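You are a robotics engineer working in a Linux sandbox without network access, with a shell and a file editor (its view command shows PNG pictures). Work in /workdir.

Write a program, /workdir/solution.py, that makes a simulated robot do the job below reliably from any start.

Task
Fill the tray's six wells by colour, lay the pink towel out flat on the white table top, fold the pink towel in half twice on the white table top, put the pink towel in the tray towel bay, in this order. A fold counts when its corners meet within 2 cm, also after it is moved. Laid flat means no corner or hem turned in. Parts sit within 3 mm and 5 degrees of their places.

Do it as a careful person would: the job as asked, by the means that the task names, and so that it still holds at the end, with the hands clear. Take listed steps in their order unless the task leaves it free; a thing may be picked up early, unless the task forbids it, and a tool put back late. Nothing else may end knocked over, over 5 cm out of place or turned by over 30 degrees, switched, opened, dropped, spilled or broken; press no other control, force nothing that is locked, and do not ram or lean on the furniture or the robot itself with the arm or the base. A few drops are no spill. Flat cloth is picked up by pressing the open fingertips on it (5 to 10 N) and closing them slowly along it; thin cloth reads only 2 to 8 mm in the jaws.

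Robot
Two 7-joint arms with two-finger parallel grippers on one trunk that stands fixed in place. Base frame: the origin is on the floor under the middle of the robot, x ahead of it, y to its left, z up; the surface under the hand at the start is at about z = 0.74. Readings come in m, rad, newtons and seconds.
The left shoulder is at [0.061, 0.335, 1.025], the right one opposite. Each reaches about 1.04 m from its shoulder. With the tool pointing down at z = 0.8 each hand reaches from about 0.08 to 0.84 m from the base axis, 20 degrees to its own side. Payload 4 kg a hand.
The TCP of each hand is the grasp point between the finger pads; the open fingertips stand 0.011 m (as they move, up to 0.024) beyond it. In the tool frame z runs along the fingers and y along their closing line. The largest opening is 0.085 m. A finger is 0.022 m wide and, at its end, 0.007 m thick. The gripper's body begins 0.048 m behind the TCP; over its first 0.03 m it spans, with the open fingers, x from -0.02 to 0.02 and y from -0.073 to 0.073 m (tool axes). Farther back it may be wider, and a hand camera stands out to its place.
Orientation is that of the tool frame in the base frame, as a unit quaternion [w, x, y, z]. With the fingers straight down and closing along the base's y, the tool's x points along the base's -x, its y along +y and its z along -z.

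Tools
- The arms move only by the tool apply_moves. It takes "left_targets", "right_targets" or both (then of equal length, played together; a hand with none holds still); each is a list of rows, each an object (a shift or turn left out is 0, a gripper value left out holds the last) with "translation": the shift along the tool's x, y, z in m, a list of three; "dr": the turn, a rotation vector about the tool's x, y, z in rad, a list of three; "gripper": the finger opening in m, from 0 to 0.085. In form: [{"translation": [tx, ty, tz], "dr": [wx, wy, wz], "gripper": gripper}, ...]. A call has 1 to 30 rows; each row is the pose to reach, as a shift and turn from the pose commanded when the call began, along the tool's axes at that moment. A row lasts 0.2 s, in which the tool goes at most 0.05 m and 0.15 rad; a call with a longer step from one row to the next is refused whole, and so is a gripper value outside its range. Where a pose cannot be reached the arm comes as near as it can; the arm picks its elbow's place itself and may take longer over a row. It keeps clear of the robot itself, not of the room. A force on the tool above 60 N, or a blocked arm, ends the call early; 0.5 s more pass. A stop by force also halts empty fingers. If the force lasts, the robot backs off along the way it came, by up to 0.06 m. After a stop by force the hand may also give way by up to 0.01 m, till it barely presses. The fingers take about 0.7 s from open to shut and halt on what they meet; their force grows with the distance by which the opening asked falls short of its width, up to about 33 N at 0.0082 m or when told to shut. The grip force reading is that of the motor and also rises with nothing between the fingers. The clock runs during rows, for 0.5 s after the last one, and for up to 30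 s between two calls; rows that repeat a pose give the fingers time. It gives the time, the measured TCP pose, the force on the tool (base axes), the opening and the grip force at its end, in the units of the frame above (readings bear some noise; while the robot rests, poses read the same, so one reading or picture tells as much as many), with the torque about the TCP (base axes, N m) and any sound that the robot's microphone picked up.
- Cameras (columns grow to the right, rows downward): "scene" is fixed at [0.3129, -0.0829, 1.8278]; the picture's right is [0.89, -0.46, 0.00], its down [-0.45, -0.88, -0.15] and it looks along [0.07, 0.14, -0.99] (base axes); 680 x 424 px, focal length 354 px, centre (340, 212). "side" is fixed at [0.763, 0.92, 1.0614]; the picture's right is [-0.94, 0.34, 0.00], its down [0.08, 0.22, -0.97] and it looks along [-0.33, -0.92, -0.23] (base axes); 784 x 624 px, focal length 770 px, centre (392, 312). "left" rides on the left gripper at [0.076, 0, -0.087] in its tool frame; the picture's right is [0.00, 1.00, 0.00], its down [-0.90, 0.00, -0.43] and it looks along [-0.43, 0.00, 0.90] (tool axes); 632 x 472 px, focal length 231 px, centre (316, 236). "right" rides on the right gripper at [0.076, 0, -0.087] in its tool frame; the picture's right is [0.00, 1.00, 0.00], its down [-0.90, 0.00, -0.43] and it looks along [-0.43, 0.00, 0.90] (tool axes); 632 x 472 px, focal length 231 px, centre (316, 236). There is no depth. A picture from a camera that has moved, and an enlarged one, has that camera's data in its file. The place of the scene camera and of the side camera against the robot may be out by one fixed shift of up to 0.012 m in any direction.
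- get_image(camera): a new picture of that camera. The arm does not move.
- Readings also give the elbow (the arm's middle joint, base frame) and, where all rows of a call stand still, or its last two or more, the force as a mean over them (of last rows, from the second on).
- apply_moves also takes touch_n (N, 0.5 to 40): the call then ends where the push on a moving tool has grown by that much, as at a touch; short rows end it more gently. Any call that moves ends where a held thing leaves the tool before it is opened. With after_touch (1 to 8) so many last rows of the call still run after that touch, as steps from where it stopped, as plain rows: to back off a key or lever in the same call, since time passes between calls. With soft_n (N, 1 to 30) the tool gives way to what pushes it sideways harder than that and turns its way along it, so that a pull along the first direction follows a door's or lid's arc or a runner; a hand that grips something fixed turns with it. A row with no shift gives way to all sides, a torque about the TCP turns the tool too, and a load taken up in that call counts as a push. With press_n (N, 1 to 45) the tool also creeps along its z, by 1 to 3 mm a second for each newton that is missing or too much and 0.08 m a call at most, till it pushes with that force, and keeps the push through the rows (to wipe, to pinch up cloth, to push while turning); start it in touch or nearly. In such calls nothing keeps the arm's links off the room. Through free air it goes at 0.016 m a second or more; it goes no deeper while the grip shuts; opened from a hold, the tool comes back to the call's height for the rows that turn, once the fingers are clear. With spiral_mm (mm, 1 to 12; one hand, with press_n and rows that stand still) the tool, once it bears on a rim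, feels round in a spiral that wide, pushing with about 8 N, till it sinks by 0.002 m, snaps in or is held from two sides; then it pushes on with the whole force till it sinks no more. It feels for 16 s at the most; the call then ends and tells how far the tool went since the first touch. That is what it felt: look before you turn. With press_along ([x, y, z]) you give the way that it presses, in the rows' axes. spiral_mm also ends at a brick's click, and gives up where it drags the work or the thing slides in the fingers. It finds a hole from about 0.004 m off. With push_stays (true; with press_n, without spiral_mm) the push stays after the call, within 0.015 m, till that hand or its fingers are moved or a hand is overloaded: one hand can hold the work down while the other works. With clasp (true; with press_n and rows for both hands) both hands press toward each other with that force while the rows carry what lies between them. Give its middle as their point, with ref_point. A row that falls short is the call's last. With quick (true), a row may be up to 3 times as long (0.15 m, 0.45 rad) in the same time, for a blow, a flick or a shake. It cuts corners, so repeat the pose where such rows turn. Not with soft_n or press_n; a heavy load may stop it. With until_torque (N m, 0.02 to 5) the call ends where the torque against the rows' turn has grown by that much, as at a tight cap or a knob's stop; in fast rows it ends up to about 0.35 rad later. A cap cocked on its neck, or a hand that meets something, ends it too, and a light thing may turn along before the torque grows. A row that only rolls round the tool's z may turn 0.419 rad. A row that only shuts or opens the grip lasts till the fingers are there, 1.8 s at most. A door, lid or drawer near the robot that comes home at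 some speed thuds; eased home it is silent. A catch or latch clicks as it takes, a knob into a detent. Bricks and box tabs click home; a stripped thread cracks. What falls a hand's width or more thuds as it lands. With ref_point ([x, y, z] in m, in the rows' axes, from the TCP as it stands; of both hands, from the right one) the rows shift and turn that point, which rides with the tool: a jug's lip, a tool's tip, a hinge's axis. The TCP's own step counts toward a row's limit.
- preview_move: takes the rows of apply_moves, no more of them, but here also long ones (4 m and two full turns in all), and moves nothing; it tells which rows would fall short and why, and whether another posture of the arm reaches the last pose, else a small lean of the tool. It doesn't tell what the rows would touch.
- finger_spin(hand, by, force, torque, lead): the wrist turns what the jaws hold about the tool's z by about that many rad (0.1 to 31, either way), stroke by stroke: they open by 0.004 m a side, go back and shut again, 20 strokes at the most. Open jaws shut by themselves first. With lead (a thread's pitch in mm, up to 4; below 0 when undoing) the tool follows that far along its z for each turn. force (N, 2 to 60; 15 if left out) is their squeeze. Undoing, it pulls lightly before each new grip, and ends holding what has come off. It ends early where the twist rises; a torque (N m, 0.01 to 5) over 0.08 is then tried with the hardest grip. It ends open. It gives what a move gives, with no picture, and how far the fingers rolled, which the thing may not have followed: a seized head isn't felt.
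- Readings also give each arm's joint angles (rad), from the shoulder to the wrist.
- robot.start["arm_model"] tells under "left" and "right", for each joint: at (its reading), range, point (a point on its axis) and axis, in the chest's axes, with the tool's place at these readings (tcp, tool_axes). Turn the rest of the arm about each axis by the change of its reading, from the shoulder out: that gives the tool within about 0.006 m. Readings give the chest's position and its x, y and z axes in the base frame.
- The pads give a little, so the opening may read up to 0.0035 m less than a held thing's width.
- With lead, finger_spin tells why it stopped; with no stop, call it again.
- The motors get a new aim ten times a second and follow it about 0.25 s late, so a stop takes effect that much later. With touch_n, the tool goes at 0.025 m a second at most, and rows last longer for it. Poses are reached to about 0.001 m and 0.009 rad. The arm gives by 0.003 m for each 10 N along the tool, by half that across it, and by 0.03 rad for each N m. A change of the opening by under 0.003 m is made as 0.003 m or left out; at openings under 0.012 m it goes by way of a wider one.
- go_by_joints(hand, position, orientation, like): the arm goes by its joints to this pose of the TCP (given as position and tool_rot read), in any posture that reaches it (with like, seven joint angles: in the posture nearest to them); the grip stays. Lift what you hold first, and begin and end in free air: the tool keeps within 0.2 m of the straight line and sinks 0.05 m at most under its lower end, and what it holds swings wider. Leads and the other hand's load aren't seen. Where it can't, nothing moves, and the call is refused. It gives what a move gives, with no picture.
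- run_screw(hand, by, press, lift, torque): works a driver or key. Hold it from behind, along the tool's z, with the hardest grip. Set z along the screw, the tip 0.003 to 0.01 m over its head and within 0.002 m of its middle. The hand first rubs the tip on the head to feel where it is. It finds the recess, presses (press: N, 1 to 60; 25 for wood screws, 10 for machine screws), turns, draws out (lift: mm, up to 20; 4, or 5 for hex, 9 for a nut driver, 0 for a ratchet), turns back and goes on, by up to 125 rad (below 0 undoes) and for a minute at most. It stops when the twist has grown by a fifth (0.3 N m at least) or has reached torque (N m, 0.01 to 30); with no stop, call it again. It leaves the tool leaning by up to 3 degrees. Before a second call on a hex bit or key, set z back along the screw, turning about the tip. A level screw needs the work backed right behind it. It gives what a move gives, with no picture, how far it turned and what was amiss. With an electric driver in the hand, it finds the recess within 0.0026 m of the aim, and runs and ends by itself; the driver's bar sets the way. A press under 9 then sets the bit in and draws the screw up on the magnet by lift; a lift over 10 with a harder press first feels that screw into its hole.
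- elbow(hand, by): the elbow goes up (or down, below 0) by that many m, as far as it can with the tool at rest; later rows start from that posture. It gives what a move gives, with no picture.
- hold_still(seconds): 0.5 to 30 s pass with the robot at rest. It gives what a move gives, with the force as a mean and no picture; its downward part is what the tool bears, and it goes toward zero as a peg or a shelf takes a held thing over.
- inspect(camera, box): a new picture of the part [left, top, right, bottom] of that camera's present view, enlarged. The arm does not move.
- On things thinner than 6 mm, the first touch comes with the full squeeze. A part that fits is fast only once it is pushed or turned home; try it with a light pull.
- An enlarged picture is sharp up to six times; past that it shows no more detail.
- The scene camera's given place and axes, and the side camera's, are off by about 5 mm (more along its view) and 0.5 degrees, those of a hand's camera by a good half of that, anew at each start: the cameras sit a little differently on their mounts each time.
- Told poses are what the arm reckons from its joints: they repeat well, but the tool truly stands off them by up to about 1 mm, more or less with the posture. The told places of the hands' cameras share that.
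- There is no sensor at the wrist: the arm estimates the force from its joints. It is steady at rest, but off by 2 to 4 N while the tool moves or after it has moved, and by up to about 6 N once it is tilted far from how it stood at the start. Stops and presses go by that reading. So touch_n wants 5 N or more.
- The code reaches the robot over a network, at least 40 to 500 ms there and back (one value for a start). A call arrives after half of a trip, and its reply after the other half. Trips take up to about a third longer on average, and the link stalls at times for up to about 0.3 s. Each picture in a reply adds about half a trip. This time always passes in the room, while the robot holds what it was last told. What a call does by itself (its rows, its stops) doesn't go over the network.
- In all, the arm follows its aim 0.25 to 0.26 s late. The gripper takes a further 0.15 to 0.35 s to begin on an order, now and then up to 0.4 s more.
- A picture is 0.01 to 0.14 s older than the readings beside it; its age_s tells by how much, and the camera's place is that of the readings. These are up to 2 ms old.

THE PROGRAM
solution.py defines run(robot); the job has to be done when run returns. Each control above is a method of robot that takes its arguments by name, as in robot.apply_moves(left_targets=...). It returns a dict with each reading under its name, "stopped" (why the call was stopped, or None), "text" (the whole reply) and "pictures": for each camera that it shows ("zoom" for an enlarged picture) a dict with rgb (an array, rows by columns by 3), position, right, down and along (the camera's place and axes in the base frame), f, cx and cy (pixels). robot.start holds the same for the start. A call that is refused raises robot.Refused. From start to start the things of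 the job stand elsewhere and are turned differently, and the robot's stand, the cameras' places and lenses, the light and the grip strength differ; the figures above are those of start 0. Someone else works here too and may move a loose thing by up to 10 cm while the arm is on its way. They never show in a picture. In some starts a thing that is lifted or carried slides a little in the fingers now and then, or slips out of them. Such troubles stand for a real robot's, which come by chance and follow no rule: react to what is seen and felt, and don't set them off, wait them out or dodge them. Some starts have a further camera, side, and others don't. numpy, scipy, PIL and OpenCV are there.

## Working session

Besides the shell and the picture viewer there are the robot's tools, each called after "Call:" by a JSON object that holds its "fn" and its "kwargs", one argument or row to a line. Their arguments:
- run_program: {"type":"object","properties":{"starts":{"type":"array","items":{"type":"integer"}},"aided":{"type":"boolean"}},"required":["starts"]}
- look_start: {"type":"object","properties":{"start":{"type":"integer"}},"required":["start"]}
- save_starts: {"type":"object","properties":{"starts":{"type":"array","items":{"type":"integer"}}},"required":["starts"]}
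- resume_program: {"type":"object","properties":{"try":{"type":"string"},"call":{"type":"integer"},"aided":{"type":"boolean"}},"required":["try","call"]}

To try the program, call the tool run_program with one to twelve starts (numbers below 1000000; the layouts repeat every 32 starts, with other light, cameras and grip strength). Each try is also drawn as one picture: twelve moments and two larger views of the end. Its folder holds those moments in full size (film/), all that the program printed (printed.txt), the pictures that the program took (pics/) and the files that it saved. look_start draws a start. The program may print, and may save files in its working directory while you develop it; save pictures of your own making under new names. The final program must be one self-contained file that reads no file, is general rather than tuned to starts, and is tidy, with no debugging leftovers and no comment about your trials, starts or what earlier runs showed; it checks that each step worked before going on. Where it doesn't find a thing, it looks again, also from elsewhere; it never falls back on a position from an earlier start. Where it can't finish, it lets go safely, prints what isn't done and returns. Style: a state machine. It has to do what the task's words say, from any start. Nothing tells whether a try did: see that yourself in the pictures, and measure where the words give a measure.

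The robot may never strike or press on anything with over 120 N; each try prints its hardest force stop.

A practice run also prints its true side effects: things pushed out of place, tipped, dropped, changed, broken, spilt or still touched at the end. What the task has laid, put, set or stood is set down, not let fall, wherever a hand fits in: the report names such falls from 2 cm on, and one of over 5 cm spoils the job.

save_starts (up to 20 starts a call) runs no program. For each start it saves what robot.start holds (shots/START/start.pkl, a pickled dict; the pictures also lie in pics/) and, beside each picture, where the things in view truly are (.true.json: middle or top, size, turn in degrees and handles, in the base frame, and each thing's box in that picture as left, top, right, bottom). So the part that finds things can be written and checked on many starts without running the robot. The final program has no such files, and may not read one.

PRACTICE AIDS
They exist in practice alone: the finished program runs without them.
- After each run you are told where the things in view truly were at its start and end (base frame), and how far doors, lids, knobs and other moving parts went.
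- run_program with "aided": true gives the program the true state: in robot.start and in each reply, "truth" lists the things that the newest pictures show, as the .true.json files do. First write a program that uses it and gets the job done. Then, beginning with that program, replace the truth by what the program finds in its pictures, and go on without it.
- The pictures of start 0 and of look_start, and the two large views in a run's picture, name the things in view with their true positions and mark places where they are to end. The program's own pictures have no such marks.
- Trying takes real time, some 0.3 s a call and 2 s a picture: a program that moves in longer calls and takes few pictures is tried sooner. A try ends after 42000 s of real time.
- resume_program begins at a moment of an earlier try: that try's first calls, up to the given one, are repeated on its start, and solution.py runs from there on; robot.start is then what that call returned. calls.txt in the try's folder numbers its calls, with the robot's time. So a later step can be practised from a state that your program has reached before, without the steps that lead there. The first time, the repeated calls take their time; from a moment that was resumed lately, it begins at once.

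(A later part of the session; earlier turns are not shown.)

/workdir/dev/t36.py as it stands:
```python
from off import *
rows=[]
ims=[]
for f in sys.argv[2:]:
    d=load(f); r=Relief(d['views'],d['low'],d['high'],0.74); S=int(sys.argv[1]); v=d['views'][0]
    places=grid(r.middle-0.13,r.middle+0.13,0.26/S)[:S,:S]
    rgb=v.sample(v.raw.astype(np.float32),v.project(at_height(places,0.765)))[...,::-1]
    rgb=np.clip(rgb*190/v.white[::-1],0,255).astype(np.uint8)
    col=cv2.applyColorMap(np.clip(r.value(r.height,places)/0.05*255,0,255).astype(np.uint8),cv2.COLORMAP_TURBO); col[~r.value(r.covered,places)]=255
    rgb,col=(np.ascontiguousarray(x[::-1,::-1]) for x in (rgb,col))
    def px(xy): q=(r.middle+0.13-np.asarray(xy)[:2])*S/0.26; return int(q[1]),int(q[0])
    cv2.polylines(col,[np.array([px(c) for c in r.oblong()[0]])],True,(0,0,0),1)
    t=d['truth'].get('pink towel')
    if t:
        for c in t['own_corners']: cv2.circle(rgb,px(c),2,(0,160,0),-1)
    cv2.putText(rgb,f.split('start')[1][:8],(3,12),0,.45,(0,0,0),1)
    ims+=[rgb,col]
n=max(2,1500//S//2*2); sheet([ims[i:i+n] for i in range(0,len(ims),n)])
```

```bash
cd /workdir/dev; cat src/70_fold.py
```

```text
# ------------------------------------------------------------------ folding and stowing the towel

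CREASE_X = 0.45         # where the first fold's crease is set down
# In the second fold the inner layer goes round a smaller bend than the outer one and ends up
# further out. The first fold is laid askew, so that each end of the towel takes half of that.
FAN = 0.017
SKEW = 0.0085
PAIR_LIMIT = 0.0145     # for the two corners of an end, as they will lie after the second fold
CORNER_LIMIT = 0.018    # for any two corners that are to meet
LAYINGS = 6             # of the upper layer, in one first fold
CORNER_REACH, PACKET_REACH = 0.03, 0.035        # how far from its place a corner of the strip, or of the packet, is sought
SLANT_OUT, SLANT_UP = 0.135, 0.16               # the camera's place for a look under the packet's upper layers
# The jaws' readings: the most for one layer, the least for two, and the least for four that hang from them.
ONE_LAYER, TWO_LAYERS, FOUR_LAYERS = 0.0049, 0.0075, 0.0103

# The upper layer is pinched inside its long hem and its short one. It is peeled back and laid down
# again along ways that are given as: inside the long hem, and above the table.
TOP_INSET, TOP_SIDE_INSET = 0.004, 0.016
PEEL = ((0.10, 0.115), (0.15, 0.12), (0.18, 0.10))
LAY = ((0.15, 0.122), (0.11, 0.118), (0.075, 0.098), (0.047, 0.064), (0.031, 0.024))

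# The strip's end is pinched inside its short hems and its long ones, and set down inside the other end's.
END_INSET, END_SIDE_INSET, END_OPENING, END_FORCE = 0.039, 0.050, 0.046, 7.5
END_LANDING, END_SIDE_LANDING = 0.069, 0.054
END_APEX = (0.100, 0.098)                       # along the strip, and above the table; so is the stroke
STROKE = ((0.13, 0.10), (0.13, 0.034), (0.10, 0.028), (0.053, 0.027), (0.028, 0.030), (0.012, 0.09))
STROKE_LANES = ((0.038, 0.11), (0.13, 0.075, 0.02))     # inside the long hems: a first round and a second

# The packet is taken near its open corner, with the outer finger a gap outside the hems.
STACK_GAP, STACK_SIDE_INSET, STACK_OPENING, STACK_LEAN, STACK_FORCE = 0.009, 0.062, 0.073, 0.24, 16.0
# Its ways up and down are given as: along the packet, above the floor, and the hand's lean.
LIFT = ((0.035, 0.05, 0.25), (0.08, 0.11, 0.25), (0.13, 0.19, 0.25), (0.13, 0.225, 0.25))
STOW = ((0.105, 0.22, 0.9), (0.105, 0.19, 0.9), (0.110, 0.135, 0.9), (0.122, 0.108, 0.9), (0.100, 0.078, 0.9),
        (0.076, 0.052, 0.9), (0.060, 0.032, 0.7), (0.050, 0.022, 0.3))
# It hangs askew from that hold, and so it lands turned clockwise, with its middle along and beside the way.
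STOW_SWING = 0.0
STOW_MIDDLE = (0.075, 0.016)


def arc(start, end, apex, shares):
    """Places on half an ellipse from one place up and over to another."""
    shares = np.asarray(shares)[:, None]
    return start + (end - start) * (1 - np.cos(shares * math.pi)) / 2 + UP * apex * np.sin(shares * math.pi)


class Folder:
    """The states that fold the towel and put it in the bay. The first fold makes a strip that
    runs along to_left and is open towards to_far."""

    def __init__(self, cloth, wells):
        self.cloth, self.arms, self.eyes, self.wells = cloth, cloth.arms, cloth.eyes, wells
        self.table_z = cloth.table_z
        self.to_left = self.to_far = None
        self.under = self.over = None   # the corners of the strip's layers, by side
        self.inset = None               # of the pinch on the upper layer, by side
        self.layings = self.end_pinches = self.thin_holds = 0
        self.strokes = []
        self.stack = None               # the packet's corners: the lower two, the top one, and others that show
        self.stowed = False

    def take_bearings(self, corners):
        self.to_left = unit(corners[1] - corners[0] + corners[2] - corners[3])
        self.to_far = -left_of(self.to_left)

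    def set_cameras(self):
        """Both cameras look at a corner of the flat towel from the same place; the right one is set to agree."""
        cloth, seen = self.cloth, {}
        corners = cloth.latest.oblong()[0]
        self.take_bearings(corners)
        ident(corners)
        for other, hand in (HANDS[::-1], HANDS):
            cloth.fly({other: cloth.aside(other)})
            cloth.fly({hand: self.at_corner("left", corners[1], 0.045, 0.082, hand=hand).but(grip=PINCH_OPENING)})
            seen[hand] = self.corners_near("left", corners[1], 1, hand=hand)
        if all(len(found) == 1 for found in seen.values()) and norm(seen["right"][0] - seen["left"][0]) < 0.01:
            note('right camera', (seen["right"][0] - seen["left"][0]) * 1000)
            self.eyes.mount["right"][:3] -= at_height(seen["right"][0] - seen["left"][0], 0.0) @ self.eyes.whole["right"].told_axes
        cloth.fly({"right": cloth.aside("right")})
        return "first fold"

    def first_fold(self):
        """Both hands lift the towel by its middle line and draw it down onto the table, crease first."""
        cloth, arms, place = self.cloth, self.arms, self.cloth.place
        corners = cloth.latest.oblong()[0]
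        spots = {"left": corners[1:3].mean(0) - 0.04 * self.to_left, "right": corners[::3].mean(0) + 0.04 * self.to_left}
        yaws = {h: nearest_turn(closing_yaw(self.to_far), arms.middle_yaw(h, spots[h]), math.pi) for h in HANDS}
        cloth.pinch({h: arms.leant_into_reach(h, tips_at(spots[h], self.table_z + LAYER, yaws[h], opening=PINCH_OPENING))
                     for h in HANDS})
        half = norm(spots["left"] - spots["right"]) / 2

        def over(back, up, lean=0.5):
            return {h: tips_at((CREASE_X + back, place[1] + side * half), self.table_z + up,
                               yaws[h] - angle_of(self.to_far), lean * FORWARD) for h, side in SIDES.items()}
        lift = [{h: tips_at(spots[h], self.table_z + up, yaws[h]) for h in HANDS} for up in (0.10, 0.18)]
        arms.go(cloth.within_reach(together([*lift, *turning(lift[-1], over(0.17, 0.18), 4)])), rest=4)
        cloth.check_hold(HANDS)
        arms.go(cloth.within_reach(together(
            [over(*at) for at in ((0.16, 0.14), (0.09, 0.10), (0.06, 0.085), (0.02, 0.05), (0.0, 0.028))])), speed=0.12)
        arms.go({h: arms.aim[h].but(grip=0.026, by=UP * 0.004) for h in HANDS})
        arms.go(cloth.within_reach(together([self.withdrawn(HANDS, 0.03), over(-0.03, 0.14, 0.3)])))
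        cloth.towel_at = np.array([CREASE_X + 0.07, place[1]])
        return "check first fold"

    def withdrawn(self, hands, distance):
        return {h: self.arms.aim[h].but(by=-distance * self.arms.aim[h].rot[:, 2]) for h in hands}

    def check_first(self):
        """Sees that the towel is a strip."""
        cloth = self.cloth
        relief = cloth.relief()
        corners, bulge, dent = relief.oblong()
        sides = norm(np.roll(corners, -1, 0) - corners)
        note('strip?', sides * 1000, bulge * 1000, dent * 1000, [relief.share_above(k * LAYER) for k in (1.5, 3, 4, 5)])
        if np.abs(sides - TOWEL_SIDE / np.array([1, 2, 1, 2])).max() > 0.04 or max(bulge, dent) > 0.025:
            raise Setback("the first fold has gone wrong")
        self.take_bearings(corners)
        self.under, self.over = None, {"left": corners[1], "right": corners[0]}
        self.inset = dict.fromkeys(HANDS, TOP_INSET)
        self.layings = self.end_pinches = 0
        return "compare corners"

    def outward(self, end):
        """The ways that the two hems face at the open corner of an end."""
        return np.array([SIDES[end] * self.to_left, self.to_far])

    def at_corner(self, end, corner, inset, up, opening=0.005, hand=None, side_inset=TOP_SIDE_INSET):
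        """The pose with the fingertips inside an open corner and the camera outside it."""
        hand, outward = hand or end, self.outward(end)
        yaw = nearest_turn(angle_of(-outward[0]), self.arms.middle_yaw(hand, corner))
        return self.arms.leant_into_reach(hand, tips_at(
            corner - [side_inset, inset] @ outward, self.table_z + up, yaw, opening=opening))

    def watching(self, end, corner):
        return self.at_corner(end, corner, 0.045, 0.082)

    def corner_view(self, hand, guess, z, reach):
        span = np.outer([-reach - 0.02, reach], [1, 1])
        return self.eyes.close_up(self.eyes.look(hand), hand, at_height(guess + span, z))

    def corners_near(self, end, guess, layers, hand=None):
        """The corners that show near a place, that of the uppermost layer first. A lone one must not be tucked in."""
        hand, outward, z = hand or end, self.outward(end), self.table_z + layers * LAYER
        view = self.corner_view(hand, guess, z, CORNER_REACH)
        found = layer_corners(view, guess, outward, z, CORNER_REACH)
        found = [xy for xy in found if layers > 1 or is_square(view, xy, outward, z)]
        found = hook(end, view, guess, outward, layers, CORNER_REACH, found)
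        return found

    def top_corner(self, end, guess, hand=None):
        """The corner of the strip's upper layer. One that is known to be the lower layer's is the last choice."""
        found = self.corners_near(end, guess, 2, hand=hand)
        if not found:
            raise Setback("a corner of the towel is not where it should be")
        return min(found, key=lambda xy: self.under is not None and norm(xy - self.under[end]) < 0.004)

    def pair_offsets(self):
        """From the lower layer's corner to the upper one's at each end, as they will lie after the second fold."""
        left, right = (self.outward(h) @ (self.over[h] - self.under[h]) for h in HANDS)
        return left + [FAN, 0.0], right

    def mark_top_hem(self, right, left, layers):
        """Tells the spreader by which hem, from a corner to the left, it can undo the folds."""
        inset = [CORNER_INSET, HEM_INSET]
        self.cloth.top_hem = (Spot(right - inset @ self.outward("right"), -self.to_far, True, layers * LAYER),
                              Spot(left - inset @ self.outward("left"), -self.to_far, layers == 2, layers * LAYER))

    def compare_corners(self):
        self.cloth.fly({h: self.watching(h, self.over[h]).but(grip=PINCH_OPENING) for h in HANDS})
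        self.over = {h: self.top_corner(h, self.over[h]) for h in HANDS}
        if self.under:
            note('pairs', np.array(self.pair_offsets()) * 1000)
            if norm(self.pair_offsets()).max() < PAIR_LIMIT and norm(self.over["left"] - self.under["left"]) < FAN:
                return "second fold"
        if self.layings >= LAYINGS:
            self.mark_top_hem(self.over["right"], self.over["left"], 2)
            raise Setback("the first fold's corners do not meet")
        return "match corners"

    def match_corners(self):
        """Both hands lift the upper layer's corners, see the lower ones, and lay them on these."""
        cloth, arms = self.cloth, self.arms
        self.layings += 1
        self.under = None
        cloth.nip({h: self.at_corner(h, self.over[h], self.inset[h], 2 * LAYER, PINCH_OPENING) for h in HANDS})
        tell('pinched1')
        amiss = {h: (arms.width(h) < EMPTY_JAWS) - (arms.width(h) > ONE_LAYER) for h in HANDS}
        if any(amiss.values()):
            self.inset = {h: self.inset[h] + 0.004 * amiss[h] for h in HANDS}
            cloth.let_go(HANDS, 0.05)
            return "compare corners"
        low, half_way = ({h: self.at_corner(h, self.over[h], self.inset[h] + 0.005, up) for h in HANDS} for up in (0.018, 0.04))
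        arms.go({h: [half_way[h], self.watching(h, self.over[h])] for h in HANDS}, speed=0.15, rest=1)
        cloth.check_hold(HANDS)
        bared = {h: self.corners_near(h, self.over[h] + 0.005 * self.to_far, 1) for h in HANDS}
        if not all(bared.values()):     # a hand has lifted both layers
            self.inset = {h: self.inset[h] - 0.004 * (not bared[h]) for h in HANDS}
            arms.go(together([half_way, low]), speed=0.1)
            cloth.let_go(HANDS, 0.05)
            return "compare corners"
        under = {h: bared[h][0] for h in HANDS}
        span = norm(self.over["left"] - self.over["right"])
        self.to_left = unit(under["left"] - under["right"])
        self.to_far = -left_of(self.to_left)
        middle = (under["left"] + under["right"]) / 2 - SKEW * self.to_left
        along = unit(TOWEL_SIDE * self.to_left + 2 * SKEW * self.to_far)
        goals = {h: middle + side * span / 2 * along for h, side in SIDES.items()}
        arms.go({h: [self.at_corner(h, goals[h], *at) for at in PEEL] for h in HANDS}, speed=0.15)
        arms.go({h: [self.at_corner(h, goals[h], *at) for at in LAY] for h in HANDS}, speed=0.1)
        cloth.check_hold(HANDS)
        note('laying', goals)
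        tell('held1')
        arms.go({h: arms.aim[h].but(grip=0.05) for h in HANDS})
        arms.go(cloth.within_reach(together([self.withdrawn(HANDS, 0.05)])))
        self.under, self.over = under, goals
        return "compare corners"

    def along_strip(self, xyz, lean=0.0):
        """The pose of the right hand with its fingertips at a place and its jaws closing along the strip."""
        yaw = nearest_turn(closing_yaw(self.to_left), self.arms.middle_yaw("right", self.over["left"]), math.pi)
        return self.arms.leant_into_reach("right", tips_at(xyz, xyz[2], yaw, lean * self.to_left))

    def second_fold(self):
        """The right hand turns the left end over onto the right end."""
        cloth, arms, tips = self.cloth, self.arms, self.along_strip
        left, right = ((self.under[h] + self.over[h]) / 2 for h in HANDS)
        to_left = self.to_left = unit(left - right)
        to_far = self.to_far = -left_of(to_left)
        low = at_height(left - END_INSET * to_left - END_SIDE_INSET * to_far, self.table_z + 2 * LAYER)
        top = at_height(low[:2] - END_APEX[0] * to_left, self.table_z + END_APEX[1])
        cloth.fly({"left": cloth.aside("left"), "right": tips(top).but(grip=END_OPENING)})
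        patch = cloth.cover_round("right", right, PATCH)[0]
        cloth.nip({"right": arms.leant_into_reach("right", tips_at(low, low[2], tips(low).yaw, opening=END_OPENING))},
                  END_OPENING, END_FORCE)
        tell('pinched2')
        self.end_pinches += 1
        if arms.width("right") < TWO_LAYERS - 0.001 * (self.end_pinches > 1):
            cloth.let_go(["right"], END_OPENING)
            self.under, self.over = None, {h: xy + 0.01 * to_left for h, xy in self.over.items()}
            return "compare corners"
        rise = arc(low, at_height(2 * top - low, low[2]), top[2] - low[2], np.arange(1, 7) / 12)
        arms.go({"right": [tips(xyz) for xyz in rise]}, speed=0.2, rest=1)
        cloth.check_hold(["right"])
        moved = 0.02 * to_left + cloth.displacement("right", patch, right + 0.02 * to_left, 0.03)
        self.stack = np.array([self.under["right"], self.over["right"]]) + moved
        tell('top2')
        end = at_height(right + moved + END_LANDING * to_left - END_SIDE_LANDING * to_far, self.table_z + 0.035)
        fall = arc(at_height(2 * top - end, end[2]), end, top[2] - end[2], np.arange(7, 13) / 12)
        arms.go({"right": [tips(xyz, 0.96 * min(1.0, k / 5)) for k, xyz in enumerate(fall, 1)]}, speed=0.2)
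        cloth.check_hold(["right"])
        tell('held2')
        arms.go({"right": arms.aim["right"].but(by=UP * 0.004, grip=0.030)})
        arms.go({"right": [self.withdrawn(["right"], 0.05)["right"], tips(at_height(end[:2] - 0.05 * to_left, self.table_z + 0.12))]})
        tell('open2')
        cloth.towel_at = right + moved + 0.075 * (to_left - to_far)
        self.strokes = list(STROKE_LANES)
        return "stroke"

    def stroke(self):
        """The closed fingertips push the end, which the pinch has left turned back, over into its place."""
        self.cloth.fly({"left": self.cloth.aside("left")})
        for lane in self.strokes.pop(0):
            path = [self.along_strip(at_height(self.stack.mean(0) + along * self.to_left - lane * self.to_far, self.table_z + up))
                    for along, up in STROKE]
            self.cloth.fly({"right": path[0].but(grip=0.0)}, height=0.12)
            self.arms.go({"right": path[1:]}, speed=0.09)
            tell('end2')
        return "check second fold"

    @staticmethod
    def is_packet(relief, slack=0.0):
        """Whether the towel is a square of half its side."""
        outline, bulge, dent = relief.oblong()
        sides = norm(np.roll(outline, -1, 0) - outline)
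        note('packet?', sides * 1000, bulge * 1000, dent * 1000, np.array([relief.share_above(k * LAYER) for k in (5, 6, 7, 8)]))
        return np.abs(sides - (TOWEL_SIDE / 2 + LAYER)).max() < 0.02 + slack and max(bulge, dent) < 0.018

    def packet_corners(self, hand, guess, floor=0.0):
        """The corners that show at the packet's open end: the top layer's, and those that stand out under it.
        The next layer's always does; where it doesn't, one of the two is turned back, and there are none."""
        other, outward, z = HANDS[hand == "left"], self.outward("right"), self.table_z + floor + 3 * LAYER
        self.cloth.fly({other: self.cloth.aside(other)})
        pose = self.at_corner("right", guess, 0.0, 0.082 + floor, hand=hand, side_inset=0.070)
        self.cloth.fly({hand: pose.but(grip=PINCH_OPENING)})
        view = self.corner_view(hand, guess, z, PACKET_REACH)
        found = layer_corners(view, guess, outward, z, PACKET_REACH)
        found = hook("right", view, guess, outward, 3 + floor / LAYER, PACKET_REACH, found)
        return found + outline_corners(view, guess, outward, z, PACKET_REACH + 0.005) if len(found) > 1 else []

    def slant_view(self, hand, corner, hem, floor):
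        """A view of the packet's open corner from outside one of its hems, low enough to see under the upper layers."""
        outward, z = self.outward("right"), self.table_z + floor + LAYER / 2
        pose = Pose(at_height(corner + SLANT_OUT * outward[hem], z + SLANT_UP), self.arms.aim[hand].yaw)
        self.cloth.fly({hand: self.arms.leant_into_reach(hand, pose.but(by=-pose.rot @ CAMERA_AT, grip=FULL_OPEN))}, height=0.11)
        box = corner + np.array(list(itertools.product((-0.055, 0.03), repeat=2))) @ outward
        return self.eyes.close_up(self.eyes.look(hand), hand, at_height(box, z), margin=0)

    def corners_meet(self, corners, slack=0.0):
        gap = norm(np.array(corners)[:, None] - corners).max()
        note('packet corners', ((np.array(corners) - corners[0]) @ self.outward("right").T * 1000).round().tolist(), 'EST', gap * 1000)
        return hook2(gap) < CORNER_LIMIT + slack

    def check_second(self):
        """Sees that the towel is a square packet and that its four corners meet. The lower two are known
        from before they were covered."""
        relief = self.cloth.relief()
        neat = self.is_packet(relief) and relief.share_above(7 * LAYER) < 0.025
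        seen = self.packet_corners("right", self.stack[:2].mean(0)) if neat else []
        if not seen:
            if self.strokes:
                return "stroke"
            raise Setback("the second fold has gone wrong")
        self.stack = np.vstack([self.stack[:2], seen])
        if not self.corners_meet(self.stack):
            self.mark_top_hem(self.stack[2], self.stack[2] + 0.14 * self.to_left, 4)
            raise Setback("the second fold's corners do not meet")
        return "stow"

    def sight_tray(self):
        self.cloth.fly({"right": self.cloth.aside("right")})
        self.wells.sight_tray()
        return self.wells.tray

    def take_packet(self, hem):
        """The right hand sets one finger on the table before the four hems and the other on the packet,
        and closes. Returns its yaw."""
        cloth, arms = self.cloth, self.arms
        outline = cloth.latest.outline - hem
        lane = outline[np.abs(outline @ self.to_far) < 0.015]
        outermost = (np.vstack([self.stack - hem, lane]) @ self.to_left).min()
        note('outermost', (lane @ self.to_left).min() * 1000, ((self.stack - hem) @ self.to_left).min() * 1000)
        middle = hem + (outermost - STACK_GAP + STACK_OPENING / 2) * self.to_left
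        yaw = nearest_turn(closing_yaw(self.to_left), arms.middle_yaw("right", (hem + self.wells.tray.top[:2]) / 2), math.pi)
        pose = tips_at(middle, self.table_z + 2 * LAYER, yaw, STACK_LEAN * self.to_left, STACK_OPENING)
        cloth.fly({"left": cloth.aside("left")})
        cloth.nip({"right": arms.leant_into_reach("right", pose)}, STACK_OPENING, STACK_FORCE)
        tell('pinched3')
        cloth.check_hold(["right"])
        return yaw

    def stow(self):
        """Lifts the packet by its hems and draws it down into the bay, rolled end first."""
        cloth, arms, tray = self.cloth, self.arms, self.sight_tray()
        turn = nearest_turn(angle_of(tray.rot[:2, 1]) - angle_of(self.to_left), 0) + STOW_SWING
        along, middle = heading(angle_of(self.to_left) + turn), tray.place([0.0, BAY_SHIFT])[:2]
        end = middle - STOW_MIDDLE @ np.array([along, left_of(along)])
        hem = self.stack[:4].mean(0) - STACK_SIDE_INSET * self.to_far
        yaw = self.take_packet(hem)
        lift = [tips_at(hem + on * self.to_left, self.table_z + up, yaw, lean * self.to_left) for on, up, lean in LIFT]
        lay = [tips_at(end + on * along, self.table_z + TRAY_FLOOR + up, yaw + turn, lean * along) for on, up, lean in STOW]
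        arms.go(cloth.within_reach({"right": lift + [lift[-1].towards(lay[0], k / 4) for k in range(1, 5)]}), speed=0.18, rest=2)
        tell('carried')
        note('carried', arms.width("right"))
        if arms.width("right") < FOUR_LAYERS - 0.0005 * self.thin_holds:
            self.thin_holds += 1
            raise Setback("the jaws do not hold all four layers")
        arms.go(cloth.within_reach({"right": lay[1:]}), speed=0.1)
        tell('held3')
        arms.go({"right": arms.aim["right"].but(by=at_height(-0.010 * along, 0.006), grip=FULL_OPEN)})
        arms.go(cloth.within_reach({"right": [self.withdrawn(["right"], 0.04)["right"], arms.aim["right"].but(by=UP * 0.10)]}))
        tell('stowed')
        cloth.towel_at = middle
        return "check bay"

    def check_bay(self):
        """Sees that the packet lies inside the bay, and that its corners still meet."""
        self.stowed = False
        tray = self.sight_tray()
        relief = self.cloth.relief()
        note('in bay', (np.abs(tray.local(relief.outline) - [0.0, BAY_SHIFT]).max(0)) * 1000, (tray.local(relief.middle) - [0.0, BAY_SHIFT]) * 1000)
        if not self.is_packet(relief, 0.005) or not tray.in_bay(relief.outline, 0.006).all():
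            raise Setback("the towel does not lie neatly in the bay")
        outline = relief.oblong()[0]
        self.take_bearings(outline)
        seen = self.packet_corners("left", outline[0] - 0.005 * (self.to_far - self.to_left), TRAY_FLOOR)
        if not seen:
            raise Setback("a corner of the towel is turned back")
        if not self.corners_meet(seen, slack=0.0005):
            raise Setback("the towel's corners no longer meet")
        self.stowed = True
        return "check all"
```

```bash
cd /workdir; find . -name "e6*.py" -o -name "g1[2-9].py" -o -name "t36.py" | head; ls runs | grep -v _start; cat dev/build.py; grep -n "^def \|^class " solution.py | tail -30; ls runs/104_start104
```

```text
./dev/e61.py
./dev/e60.py
import glob,sys,ast
src=''.join(open(f).read() for f in sorted(glob.glob('/workdir/dev/src/*.py')))
open('/workdir/dev/sol.py','w').write(src)
DEBUG={'note','terr','keep','stash','peek','tell','ident','hook'}
def strip(src):
    lines=src.split('\n'); drop=set()
    for n in ast.walk(ast.parse(src)):
        if isinstance(n,(ast.Expr,ast.Assign)) and isinstance(n.value,ast.Call) and isinstance(n.value.func,ast.Name) and n.value.func.id in DEBUG:
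            drop|=set(range(n.lineno-1,n.end_lineno))
    out='\n'.join(l for i,l in enumerate(lines) if i not in drop).replace('hook2(gap)','gap')
    ast.parse(out)
    for n in ast.walk(ast.parse(out)):
        if isinstance(n,ast.Name) and n.id in DEBUG|{'hook2'}: print('LEFT',n.id,n.lineno)
    return out
open('/workdir/dev/final.py','w').write(strip(src))
if sys.argv[1:]==['final']:
    open('/workdir/solution.py','w').write(strip(src))
elif len(sys.argv)>1:
    open('/workdir/solution.py','w').write(src+''.join('\n\n'+open('/workdir/dev/'+a).read() for a in sys.argv[1:]))
2023:class Spreader:
2242:def arc(start, end, apex, shares):
2248:class Folder:
2592:class Job:
2681:def run(robot):
2688:def print(*a, **k):
2690:def note(*a):
2692:class Spy:
2707:def terr(part):
2714:def plain(o):
2720:def _vi(self, picture, *a, **k):
2723:def stash(tag, **things):
2732:def keep(relief, low, high):
2734:def peek(tag):
2736:def tell(tag):
2743:def ident(corners):
2747:def TC():
2749:def hook2(gap): return gap
2750:def hook(hand, view, guess, outward, layers, reach, found):
2757:def revive(path):
2769:def under_look(hand, tag):
2775:def hook2(gap): return 0.0 if gap < 0.024 else gap
2777:def corners2():
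2779:def frame(f):
2783:def offsets(c, f):
2786:def state(f):
2789:def looks(f, hand, floor, crease):
2795:def transfer(f, V, home):
2823:def stow(f):
2848:def run(robot):
```

```bash
cd /workdir; ls -la runs | head -20; ls -la runs/104_start104 runs/104_start110 runs/103_start92; du -sh runs; sed -n 2686,2900p solution.py
```

```text
total 1132
drwxr-xr-x 273 agent agent 12288 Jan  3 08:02 .
drwxr-xr-x   7 agent agent  4096 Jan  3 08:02 ..
drwxr-xr-x   2 agent agent  4096 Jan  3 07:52 003_start0
drwxr-xr-x   2 agent agent  4096 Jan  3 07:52 004_start0
drwxr-xr-x   2 agent agent  4096 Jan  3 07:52 005_start0
drwxr-xr-x   2 agent agent  4096 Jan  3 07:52 006_start1
drwxr-xr-x   2 agent agent  4096 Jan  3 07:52 007_start0
drwxr-xr-x   2 agent agent  4096 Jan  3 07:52 007_start1
drwxr-xr-x   2 agent agent  4096 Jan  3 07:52 007_start11
drwxr-xr-x   2 agent agent  4096 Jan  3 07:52 007_start2
drwxr-xr-x   2 agent agent  4096 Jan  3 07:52 008_start1
drwxr-xr-x   2 agent agent  4096 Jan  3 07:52 008_start10
drwxr-xr-x   2 agent agent  4096 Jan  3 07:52 008_start11
drwxr-xr-x   2 agent agent  4096 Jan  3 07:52 008_start12
drwxr-xr-x   2 agent agent  4096 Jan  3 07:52 008_start2
drwxr-xr-x   2 agent agent  4096 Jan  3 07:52 008_start3
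drwxr-xr-x   2 agent agent  4096 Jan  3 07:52 008_start4
drwxr-xr-x   2 agent agent  4096 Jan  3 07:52 008_start5
drwxr-xr-x   2 agent agent  4096 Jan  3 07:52 008_start6
runs/103_start92:
total 16
drwxr-xr-x   2 agent agent  4096 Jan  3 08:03 .
drwxr-xr-x 273 agent agent 12288 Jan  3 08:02 ..

runs/104_start104:
total 16
drwxr-xr-x   2 agent agent  4096 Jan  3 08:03 .
drwxr-xr-x 273 agent agent 12288 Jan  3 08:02 ..

runs/104_start110:
total 16
drwxr-xr-x   2 agent agent  4096 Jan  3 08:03 .
drwxr-xr-x 273 agent agent 12288 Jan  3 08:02 ..
12G	runs
ROBOT = None
import builtins
def print(*a, **k):
    with open('log.txt', 'a') as f: builtins.print(*a, **k, file=f)
def note(*a):
    print(f"[{JOB.arms.reading['time']:6.1f}]", *[round(float(x), 4) if isinstance(x, (float, np.floating)) else x for x in a])
class Spy:
    def __init__(self, robot):
        self._r = robot; self.start = robot.start; self.Refused = robot.Refused; self.truth = {}; self.n = 0; self.aided = 'truth' in robot.start
        self._see(robot.start)
    def _see(self, r):
        for t in r.get('truth', []) or []: self.truth[t['name']] = t
    def __getattr__(self, name):
        def call(**k):
            r = getattr(self._r, name)(**k); self.n += 1; self._see(r)
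            snd = [l for l in r['text'].split('\n') if 'sound' in l.lower() or 'heard' in l.lower()]
            if snd: print('   SOUND', self.n, snd)
            if r.get('stopped') and 'as much as was asked' not in r['stopped']: print('   STOP', self.n, r['stopped'])
            if 'out of reach' in r['text']: print('   REACH', self.n, [l for l in r['text'].split('\n') if 'out of reach' in l])
            return r
        return call
def terr(part):
    t = [v for k, v in ROBOT.truth.items() if k.startswith(part.kind.colour)]
    if not t: return ''
    t = t[0]
    return 'err ' + str(((part.at(part.kind.height / 2) - t['centre']) * 1000).round(1)) + (' TILT %s' % t['tilt'] if t['tilt'] else '')
import pickle, time
NK = 0
def plain(o):
    if isinstance(o, View): return dict(rgb=np.clip(o.raw, 0, 255).astype(np.uint8), f=o.f, cx=o.centre[0], cy=o.centre[1], position=o.place, right=o.axes[:, 0], down=o.axes[:, 1], along=o.axes[:, 2], white=o.white, hidden=np.packbits(o.hidden > 0))
    if isinstance(o, Tray): return dict(top=o.top, rot=o.rot, wells=o.wells)
    if isinstance(o, list): return [plain(x) for x in o]
    return o
_vinit = View.__init__
def _vi(self, picture, *a, **k):
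    _vinit(self, picture, *a, **k); self.raw = picture['rgb']
View.__init__ = _vi
def stash(tag, **things):
    global NK
    NK += 1
    if ROBOT.aided: ROBOT.get_image(camera='scene')
    things = {k: plain(v) for k, v in things.items()}
    things.update(truth=dict(ROBOT.truth), call=ROBOT.n, ids=dict(IDS), mount=JOB.eyes.mount, tray_=plain(JOB.wells.tray), place=JOB.cloth.place, folder={k: v for k, v in vars(JOB.folder).items() if k not in ('cloth', 'arms', 'eyes', 'wells')})
    pickle.dump(things, open(f'k{NK:02d}_{tag}.pkl', 'wb'))
    t = ROBOT.truth.get('pink towel')
    print('   KEEP', NK, tag, 'call', ROBOT.n, t and t['lies_open'])
def keep(relief, low, high):
    stash('relief', views=relief.views, low=low, high=high)
def peek(tag):
    if 'side' in ROBOT.start['pictures']: ROBOT.get_image(camera='side')
def tell(tag):
    if ROBOT.aided:
        ROBOT.get_image(camera='scene')
        r = JOB.arms.reading
        print('   TELL', tag, ROBOT.n, ' '.join(f'{k} {v[0]*1000:.0f} {v[1]*1000:.0f} {v[2]*1000-740:.0f}' for k, v in TC().items()), '|', *[f"{r[h + '_position'][0]*1000:.0f} {r[h + '_position'][1]*1000:.0f} w{r[h + '_grip_width']*1000:.1f}" for h in HANDS])
USE_TRUTH = False
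IDS = {}
def ident(corners):
    if ROBOT.aided:
        c = np.array(ROBOT.truth['pink towel']['own_corners'])
        IDS.update(zip(('Tr', 'Tl', 'Bl', 'Br'), norm(c[None, :, :2] - corners[:, None]).argmin(1).tolist()))
def TC():
    return {k: np.array(ROBOT.truth['pink towel']['own_corners'][i]) for k, i in IDS.items()}
def hook2(gap): return gap
def hook(hand, view, guess, outward, layers, reach, found):
    stash('corner', views=[view], hand=hand, guess=guess, outward=outward, layers=layers, reach=reach, found=found)
    if not ROBOT.aided: return found
    true = TC()['Bl' if layers >= 3 else 'BT'[layers - 1] + hand[0]]
    print('   HOOK', hand, layers, 'true-guess', (outward @ (true[:2] - guess) * 1000).round(1), 'z', true[2], 'found-true', [(outward @ (f - true[:2]) * 1000).round(1) for f in found])
    if not found or norm(found[0] - true[:2]) > 0.007: print('   VISION MISS')
    return found
def revive(path):
    d = pickle.load(open(path, 'rb'))
    JOB.eyes.mount.update(d['mount']); JOB.wells.tray = Tray(**d['tray_']); JOB.cloth.place = d['place']
    IDS.update(d.get('ids', {}))
    JOB.wells.seated = {c: np.eye(3) for c in KINDS}
    for h in HANDS: JOB.arms.opening[h] = JOB.arms.width(h)
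    for k, v in d.get('folder', {}).items(): setattr(JOB.folder, k, v)
    if 'low' in d:
        views = []
        for p in d['views']:
            v = View(p, p['white']); v.hidden = np.unpackbits(p['hidden'])[:v.height * v.width].reshape(v.height, v.width) * np.uint8(255); views.append(v)
        JOB.cloth.latest = Relief(views, d['low'], d['high'], 0.74); JOB.cloth.towel_at = JOB.cloth.latest.middle
def under_look(hand, tag):
    view = JOB.eyes.look(hand); p = JOB.arms.pose(hand)
    stash(tag, views=[view], hand=hand, xyz=p.xyz, rot=p.rot, width=JOB.arms.width(hand)); tell(tag)


TIME_LIMIT = 2000
def hook2(gap): return 0.0 if gap < 0.024 else gap
BASE = dict(W=0.072, gap=0.009, side=0.035, lean=0.24, F=16, lift=LIFT, opening=0.085, shift=[-0.010, 0.006])
def corners2():
    ROBOT.get_image(camera='scene'); return TC()
def frame(f):
    box = np.array(ROBOT.truth['pink towel']['corners'])[:, :2]
    d = unit(np.roll(box, 1, 0) - box); f.to_left = d[(d @ f.to_left).argmax()]; f.to_far = -left_of(f.to_left)
    return box
def offsets(c, f):
    m = c['Bl'][:2]; cs = np.array(list(c.values()))[:, :2]
    return 'gap %2.0f |' % (norm(cs[:, None] - cs).max() * 1000) + ' '.join('%3.0f,%3.0f' % ((c[k][:2] - m) @ -f.to_left * 1000, (c[k][:2] - m) @ f.to_far * 1000) for k in ('Br', 'Tr', 'Tl'))
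def state(f):
    box = frame(f); t = ROBOT.truth['pink towel']
    return dict(c=TC(), box=box, to_left=f.to_left, top=t['top_z'], open=t['lies_open'])
def looks(f, hand, floor, crease):
    c = TC(); corner = (c['Bl'][:2] + c['Tl'][:2]) / 2
    seen = f.packet_corners(hand, corner, floor)
    views = [f.slant_view(hand, corner, hem, floor) for hem in (1, 0)]
    if crease: views.append(f.slant_view(hand, corner - 0.14 * f.to_far, 0, floor))
    stash('slant', views=views, guess=corner, outward=f.outward('right'), floor=floor, seen=seen, n=DONE[0])
def transfer(f, V, home):
    arms, cloth, hand = JOB.arms, JOB.cloth, 'right'
    rec = dict(before=state(f), V=V, home=home, n=DONE[0]); c = TC(); cs = np.array(list(c.values()))[:, :2]; before = offsets(c, f); a0 = angle_of(f.to_left)
    corner = cs.mean(0); W = V['W']; u = f.to_left
    hem = corner - V['side'] * f.to_far
    middle = hem + (((cs - corner) @ u).min() - V['gap'] + W / 2) * u
    yaw = nearest_turn(closing_yaw(u), arms.middle_yaw(hand, hem), math.pi)
    cloth.nip({hand: arms.leant_into_reach(hand, tips_at(middle, f.table_z + 2 * LAYER, yaw, V['lean'] * u, W))}, W, V['F'])
    ws = [arms.width(hand)]
    turn = nearest_turn(home[1] - a0, 0); u2 = turn_about(UP * turn)[:2, :2] @ u; near = left_of(u2); end = home[0] + V['side'] * near
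    path = ((0.105, 0.19, 0.9, 1), (0.110, 0.135, 0.9, 1), (0.122, 0.108, 0.9, 0.8), (0.100, 0.078, 0.9, 0.5), (0.076, 0.052, 0.9, 0.22), (0.060, 0.021 + V['z'] / 2, 0.7, 0.05), (0.050, V['z'], 0.3, 0))
    lat = V['lat'] * (0.078 - V['side'])
    lift = [tips_at(hem + d * u, f.table_z + z, yaw, ln * u) for d, z, ln in LIFT[:3]]
    lay = [tips_at(end + a * u2 + s * lat * near, f.table_z + z, yaw + turn, lean * u2 + V['roll'] * min(1, 3 * s) * near) for a, z, lean, s in path]
    arms.go(cloth.within_reach({hand: lift + [lift[-1].towards(lay[0], k / 4) for k in range(1, 5)]}), speed=0.18, rest=2)
    ws.append(arms.width(hand))
    arms.go(cloth.within_reach({hand: lay[1:]}), speed=0.1); ws.append(arms.width(hand))
    arms.go({hand: arms.aim[hand].but(grip=V['opening'], by=at_height(V['shift'][0] * u2, V['shift'][1]))})
    arms.go(cloth.within_reach({hand: [arms.aim[hand].but(by=-0.04 * arms.aim[hand].rot[:, 2]), arms.aim[hand].but(by=UP * 0.10)]}))
    c = corners2(); rec.update(after=state(f), ws=ws); cs = np.array(list(c.values()))[:, :2]
    with open('transfers.pkl', 'ab') as o: pickle.dump(rec, o)
    print('T', DONE[0], 'F' if V['first'] else ' ', 's%.0f lat%.1f z%.0f' % (V['side'] * 1000, V['lat'], V['z'] * 1000), before, ' => ', offsets(c, f), ' w', *['%.1f' % (w * 1000) for w in ws], rec['after']['open'])
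    try: looks(f, 'right', 0.0, True)
    except Exception as e:
        import traceback; print(traceback.format_exc())
    return norm(cs[:, None] - cs).max()
DONE = [0]
_stow = Folder.stow
def stow(f):
    rng = np.random.default_rng(int(JOB.arms.reading['time'] * 1000))
    JOB.cloth.fly({'left': JOB.cloth.aside('left')})
    c = corners2(); frame(f); home = np.array(list(c.values()))[:, :2].mean(0), angle_of(f.to_left); first = True
    for k in range(5):
        if JOB.arms.reading['time'] > TIME_LIMIT - 130: break
        DONE[0] += 1
        V = dict(BASE, W=0.073, first=first, side=rng.choice([0.059, 0.066]), lat=rng.choice([0.0, 1.0]), roll=0.0, z=rng.choice([0.022, 0.033]))
        first = False
        if transfer(f, V, home) > 0.036:
            f.cloth.towel_at = home[0] + TOWEL_SIDE / 4 * (f.to_left - f.to_far)
            raise Setback('spoiled')
    DONE[0] += 1
    c = corners2(); box = frame(f); f.stack = np.array([c[k][:2] for k in ('Br', 'Tr', 'Bl', 'Tl')])
    f.cloth.latest.outline = np.vstack([np.linspace(box[k], box[k - 1], 40) for k in range(4)])
    print('BAY before', offsets(c, f))
    _stow(f)
    with contextlib.suppress(Setback): f.check_bay()
    c = corners2(); frame(f); print('BAY after', offsets(c, f))
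    try: looks(f, 'left', TRAY_FLOOR, True)
    except Exception as e:
        import traceback; print(traceback.format_exc())
    if JOB.arms.reading['time'] > TIME_LIMIT - 500: raise SystemExit
    return "find room"
Folder.stow = stow
def run(robot):
    global JOB, ROBOT
    ROBOT = Spy(robot)
    JOB = Job(ROBOT)
    with contextlib.suppress(SystemExit): JOB.run()
```

```bash
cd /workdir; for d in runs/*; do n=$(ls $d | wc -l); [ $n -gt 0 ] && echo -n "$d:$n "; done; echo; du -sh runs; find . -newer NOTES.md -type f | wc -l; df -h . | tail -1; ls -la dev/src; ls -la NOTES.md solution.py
```

```text
runs/003_start0:4 runs/004_start0:4 runs/005_start0:4 runs/006_start1:4 runs/007_start0:4 runs/007_start1:4 runs/007_start11:4 runs/007_start2:4 runs/008_start1:4 runs/008_start10:4 runs/008_start11:4 runs/008_start12:4 runs/008_start2:4 runs/008_start3:4 runs/008_start4:4 runs/008_start5:4 runs/008_start6:4 runs/008_start7:4 runs/008_start8:4 runs/008_start9:4 runs/009_start1:5 runs/009_start10:5 runs/009_start11:5 runs/009_start13:5 runs/009_start3:5 runs/009_start5:5 runs/009_start7:5 runs/009_start8:5 runs/010_start13:5 runs/010_start14:5 runs/010_start15:5 runs/010_start16:5 runs/010_start17:5 runs/010_start18:5 runs/010_start5:5 runs/010_start7:5 runs/011_start18:12 runs/012_start18:14 runs/013_start18:14 runs/014_start18:13 runs/015_start18:13 runs/016_start18:12 runs/017_start18:13 runs/018_start18:13 runs/019_start18:13 runs/020_start18:15 runs/021_start18:13 runs/022_start18:13 runs/023_start18:9 runs/024_start18:15 runs/025_start18:11 runs/026_start18:11 runs/027_start18:10 runs/028_start18:10 runs/029_start18:6 runs/030_start18:10 runs/031_start18:12 runs/032_start18:9 runs/033_start0:29 runs/033_start1:27 runs/033_start10:19 runs/033_start11:27 runs/033_start2:16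 runs/033_start3:30 runs/033_start4:5 runs/033_start5:27 runs/033_start6:28 runs/033_start7:28 runs/033_start8:29 runs/033_start9:5 runs/034_start18:5 runs/035_start18:5 runs/036_start18:10 runs/037_start18:11 runs/038_start18:7 runs/039_start18:9 runs/040_start18:12 runs/041_start18:8 runs/042_start18:8 runs/043_start18:8 runs/044_start18:9 runs/045_start18:9 runs/046_start18:11 runs/047_start18:11 runs/048_start18:7 runs/049_start18:46 runs/050_start18:35 runs/051_start18:18 runs/052_start11:5 runs/052_start5:5 runs/053_start0:60 runs/053_start1:52 runs/053_start10:70 runs/053_start11:44 runs/053_start12:36 runs/053_start13:53 runs/053_start2:53 runs/053_start3:67 runs/053_start5:66 runs/053_start6:57 runs/053_start7:48 runs/053_start8:5 runs/054_start5:5 runs/055_start5:6 runs/056_start5:6 runs/057_start5:6 runs/058_start5:6 runs/059_start5:8 runs/060_start5:8 runs/061_start5:8 runs/062_start18:19 runs/063_start18:6 runs/064_start18:6 runs/065_start18:6 runs/066_start18:6 runs/067_start18:6 runs/068_start18:6 runs/069_start19:66 runs/069_start20:68 runs/069_start21:5 runs/069_start22:56 runs/069_start23:61 runs/069_start24:63 runs/069_start25:55 runs/069_start26:62 runs/069_start27:5 runs/069_start28:63 runs/069_start29:72 runs/069_start30:64 runs/070_start27:4 runs/071_start0:5 runs/071_start13:5 runs/071_start17:5 runs/071_start21:5 runs/071_start27:5 runs/071_start3:5 runs/071_start30:5 runs/071_start9:5 runs/072_start0:10 runs/072_start17:10 runs/072_start21:11 runs/072_start27:9 runs/072_start3:9 runs/072_start9:7 runs/073_start1:6 runs/073_start10:5 runs/073_start14:5 runs/073_start20:6 runs/073_start24:5 runs/073_start28:5 runs/073_start31:5 runs/073_start5:5 runs/074_start19:8 runs/075_start32:60 runs/075_start34:6 runs/075_start36:52 runs/075_start38:32 runs/075_start41:39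 runs/075_start44:40 runs/075_start46:50 runs/075_start48:58 runs/075_start52:82 runs/075_start55:34 runs/075_start56:68 runs/075_start60:62 runs/076_start33:51 runs/076_start35:38 runs/076_start37:41 runs/076_start39:67 runs/076_start40:65 runs/076_start42:61 runs/076_start43:31 runs/076_start45:62 runs/076_start47:52 runs/076_start49:50 runs/076_start50:47 runs/076_start51:59 runs/077_start53:62 runs/077_start54:54 runs/077_start57:39 runs/077_start58:42 runs/077_start59:49 runs/077_start61:44 runs/077_start62:42 runs/077_start63:29 runs/077_start64:37 runs/077_start65:51 runs/077_start66:37 runs/077_start67:32 runs/078_start68:282 runs/078_start69:164 runs/078_start70:24 runs/078_start71:67 runs/078_start72:44 runs/078_start73:27 runs/078_start74:199 runs/078_start75:29 runs/078_start76:200 runs/078_start77:147 runs/078_start78:303 runs/078_start79:164 runs/079_start70:5 runs/080_start70:5 runs/081_start70:5 runs/082_start70:5 runs/083_start70:5 runs/084_start70:5 runs/085_start70:5 runs/086_start70:5 runs/087_start70:5 runs/088_start70:5 runs/089_start70:5 runs/090_start70:5 runs/091_start70:5 runs/092_start70:5 runs/093_start70:5 runs/094_start70:5 runs/095_start70:47 runs/096_start70:12 runs/097_start80:60 runs/097_start81:79 runs/097_start82:99 runs/097_start83:77 runs/097_start84:68 runs/097_start85:113 runs/097_start86:71 runs/097_start87:52 runs/097_start88:137 runs/097_start89:42 runs/097_start90:117 runs/097_start91:97 runs/098_start85:5 runs/099_start83:5 runs/100_start85:5 runs/101_start12:89 runs/101_start13:69 runs/101_start14:56 runs/101_start15:56 runs/101_start16:73 runs/101_start17:100 runs/101_start18:86 runs/101_start19:56 runs/101_start20:128 runs/101_start21:76 runs/101_start22:67 runs/101_start23:79 runs/102_start83:9 
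12G	runs
6
/dev/vda        252G   14G   68G  17% /
total 168
drwxr-xr-x 2 agent agent  4096 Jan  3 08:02 .
drwxr-xr-x 9 agent agent  4096 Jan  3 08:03 ..
-rw-r--r-- 1 agent agent  1784 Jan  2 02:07 00_head.py
-rw-r--r-- 1 agent agent 10435 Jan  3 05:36 10_motion.py
-rw-r--r-- 1 agent agent 13211 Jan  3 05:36 20_vision.py
-rw-r--r-- 1 agent agent 15357 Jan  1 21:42 30_things.py
-rw-r--r-- 1 agent agent  6470 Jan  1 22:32 35_astray.py
-rw-r--r-- 1 agent agent 21792 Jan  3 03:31 40_wells.py
-rw-r--r-- 1 agent agent 10853 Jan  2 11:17 45_rescue.py
-rw-r--r-- 1 agent agent 12872 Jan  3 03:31 50_relief.py
-rw-r--r-- 1 agent agent 20160 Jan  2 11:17 60_spread.py
-rw-r--r-- 1 agent agent 23039 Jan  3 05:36 70_fold.py
-rw-r--r-- 1 agent agent  4530 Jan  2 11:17 90_job.py
-rw-r--r-- 1 agent agent  12806 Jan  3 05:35 NOTES.md
-rw-r--r-- 1 agent agent 150505 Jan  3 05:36 solution.py
```

```bash
cd /workdir; du -sh runs/097* runs/101* -c | tail -1; du -sh shots pics dev start0; for d in runs/0[0-8]* runs/09[0-6]*; do rm -f $d/k*.pkl; done; du -sh runs; n=$(grep -n "^TIME_LIMIT = 2000" solution.py | cut -d: -f1); tail -n +$n solution.py > dev/e63.py; cp solution.py /tmp/sol104.py; cd dev; python3 build.py dbg.py e63.py; diff /tmp/sol104.py ../solution.py && echo same; cat src/90_job.py; cat r1.py
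```

```text
3.1G	total
183M	shots
4.0K	pics
5.2M	dev
1.8M	start0
3.4G	runs
same


# ------------------------------------------------------------------ the state machine

STEPS = ("filling the wells", "laying the towel flat", "folding the towel", "putting the towel in the bay")
PATIENCE = 10           # setbacks in a row in one state
TIME_LIMIT = 9000.0


class Job:
    def __init__(self, robot):
        self.arms = Arms(robot)
        self.eyes = Eyes(robot, self.arms)
        self.wells = wells = WellFiller(self.arms, self.eyes)
        self.rescuer = rescuer = Rescuer(wells)
        self.cloth = ClothHands(self.arms, self.eyes)
        self.spreader = spreader = Spreader(self.cloth, wells)
        self.folder = folder = Folder(self.cloth, wells)
        # Each state: the step that it serves, what it does, and the state that follows a setback.
        # What it does returns the next state.
        self.states = {
            "prepare": (0, self.prepare, "prepare"),
            "locate tray": (0, wells.locate_tray, "locate tray"),
            "survey": (0, wells.survey, "survey"),
            "choose": (0, wells.choose, "search"),
            "approach": (0, wells.approach, "search"),
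            "grasp": (0, wells.grasp, "set down"),
            "carry": (0, wells.carry, "set down"),
            "insert": (0, wells.insert, "set down"),
            "release": (0, wells.release, "search"),
            "check wells": (0, self.check_wells, "search"),
            "straighten": (0, rescuer.straighten, "search"),
            "search": (0, rescuer.search, "search"),
            "pick up": (0, rescuer.pick_up, "set down"),
            "set down": (0, rescuer.set_down, "set down"),
            "find room": (1, spreader.find_room, "find room"),
            "look at towel": (1, spreader.look, "look at towel"),
            "spread by one": (1, spreader.by_one, "put down"),
            "spread by two": (1, spreader.by_two, "put down"),
            "take out": (1, spreader.take_out, "put down"),
            "put down": (1, spreader.put_down, "look at towel"),
            "set cameras": (2, folder.set_cameras, "look at towel"),
            "first fold": (2, folder.first_fold, "put down"),
            "check first fold": (2, folder.check_first, "look at towel"),
            "compare corners": (2, folder.compare_corners, "look at towel"),
            "match corners": (2, folder.match_corners, "put down"),
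            "second fold": (2, folder.second_fold, "put down"),
            "stroke": (2, folder.stroke, "check second fold"),
            "check second fold": (2, folder.check_second, "look at towel"),
            "stow": (3, folder.stow, "put down"),
            "check bay": (3, folder.check_bay, "find room"),
            "check all": (3, self.check_all, "search"),
        }

    def prepare(self):
        """Brings both arms into their easy posture, the right one out of the way."""
        for hand in HANDS[::-1]:
            self.arms.unwind(hand)
        return "locate tray"

    def check_wells(self):
        """Goes on with the towel where it was left, once every part sits in its well."""
        self.wells.check()
        return "check bay" if self.folder.stowed else "find room"

    def check_all(self):
        """Sees that the parts are still in their wells."""
        self.cloth.fly({"right": self.cloth.aside("right")})
        self.wells.check()
        return "done"

    def withdraw(self):
        """Sets down whatever is still held, and takes the hands out of the way."""
        for action in (self.rescuer.set_down if self.wells.held else self.spreader.put_down,
                       lambda: self.cloth.fly({"right": self.cloth.aside("right")}),
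                       lambda: self.cloth.fly({"left": self.cloth.aside("left")})):
            with contextlib.suppress(Setback):
                action()

    def run(self, state="prepare"):
        setbacks = dict.fromkeys(self.states, 0)
        while state != "done":
            step, action, after_setback = self.states[state]
            if setbacks[state] >= PATIENCE or self.arms.reading["time"] > TIME_LIMIT:
                print("Not done:", ", ".join(STEPS[step:]))
                break
            note('==', state, self.wells.target)
            try:
                following = action()
                setbacks[state] = 0
            except Setback as setback:
                print(f"{state}: {setback}")
                setbacks[state] += 1
                following = after_setback
            state = following
        self.withdraw()


def run(robot):
    Job(robot).run()
def run(robot):
    global JOB, ROBOT
    ROBOT = Spy(robot)
    JOB = Job(ROBOT)
    JOB.run()
    print('calls', ROBOT.n)
```

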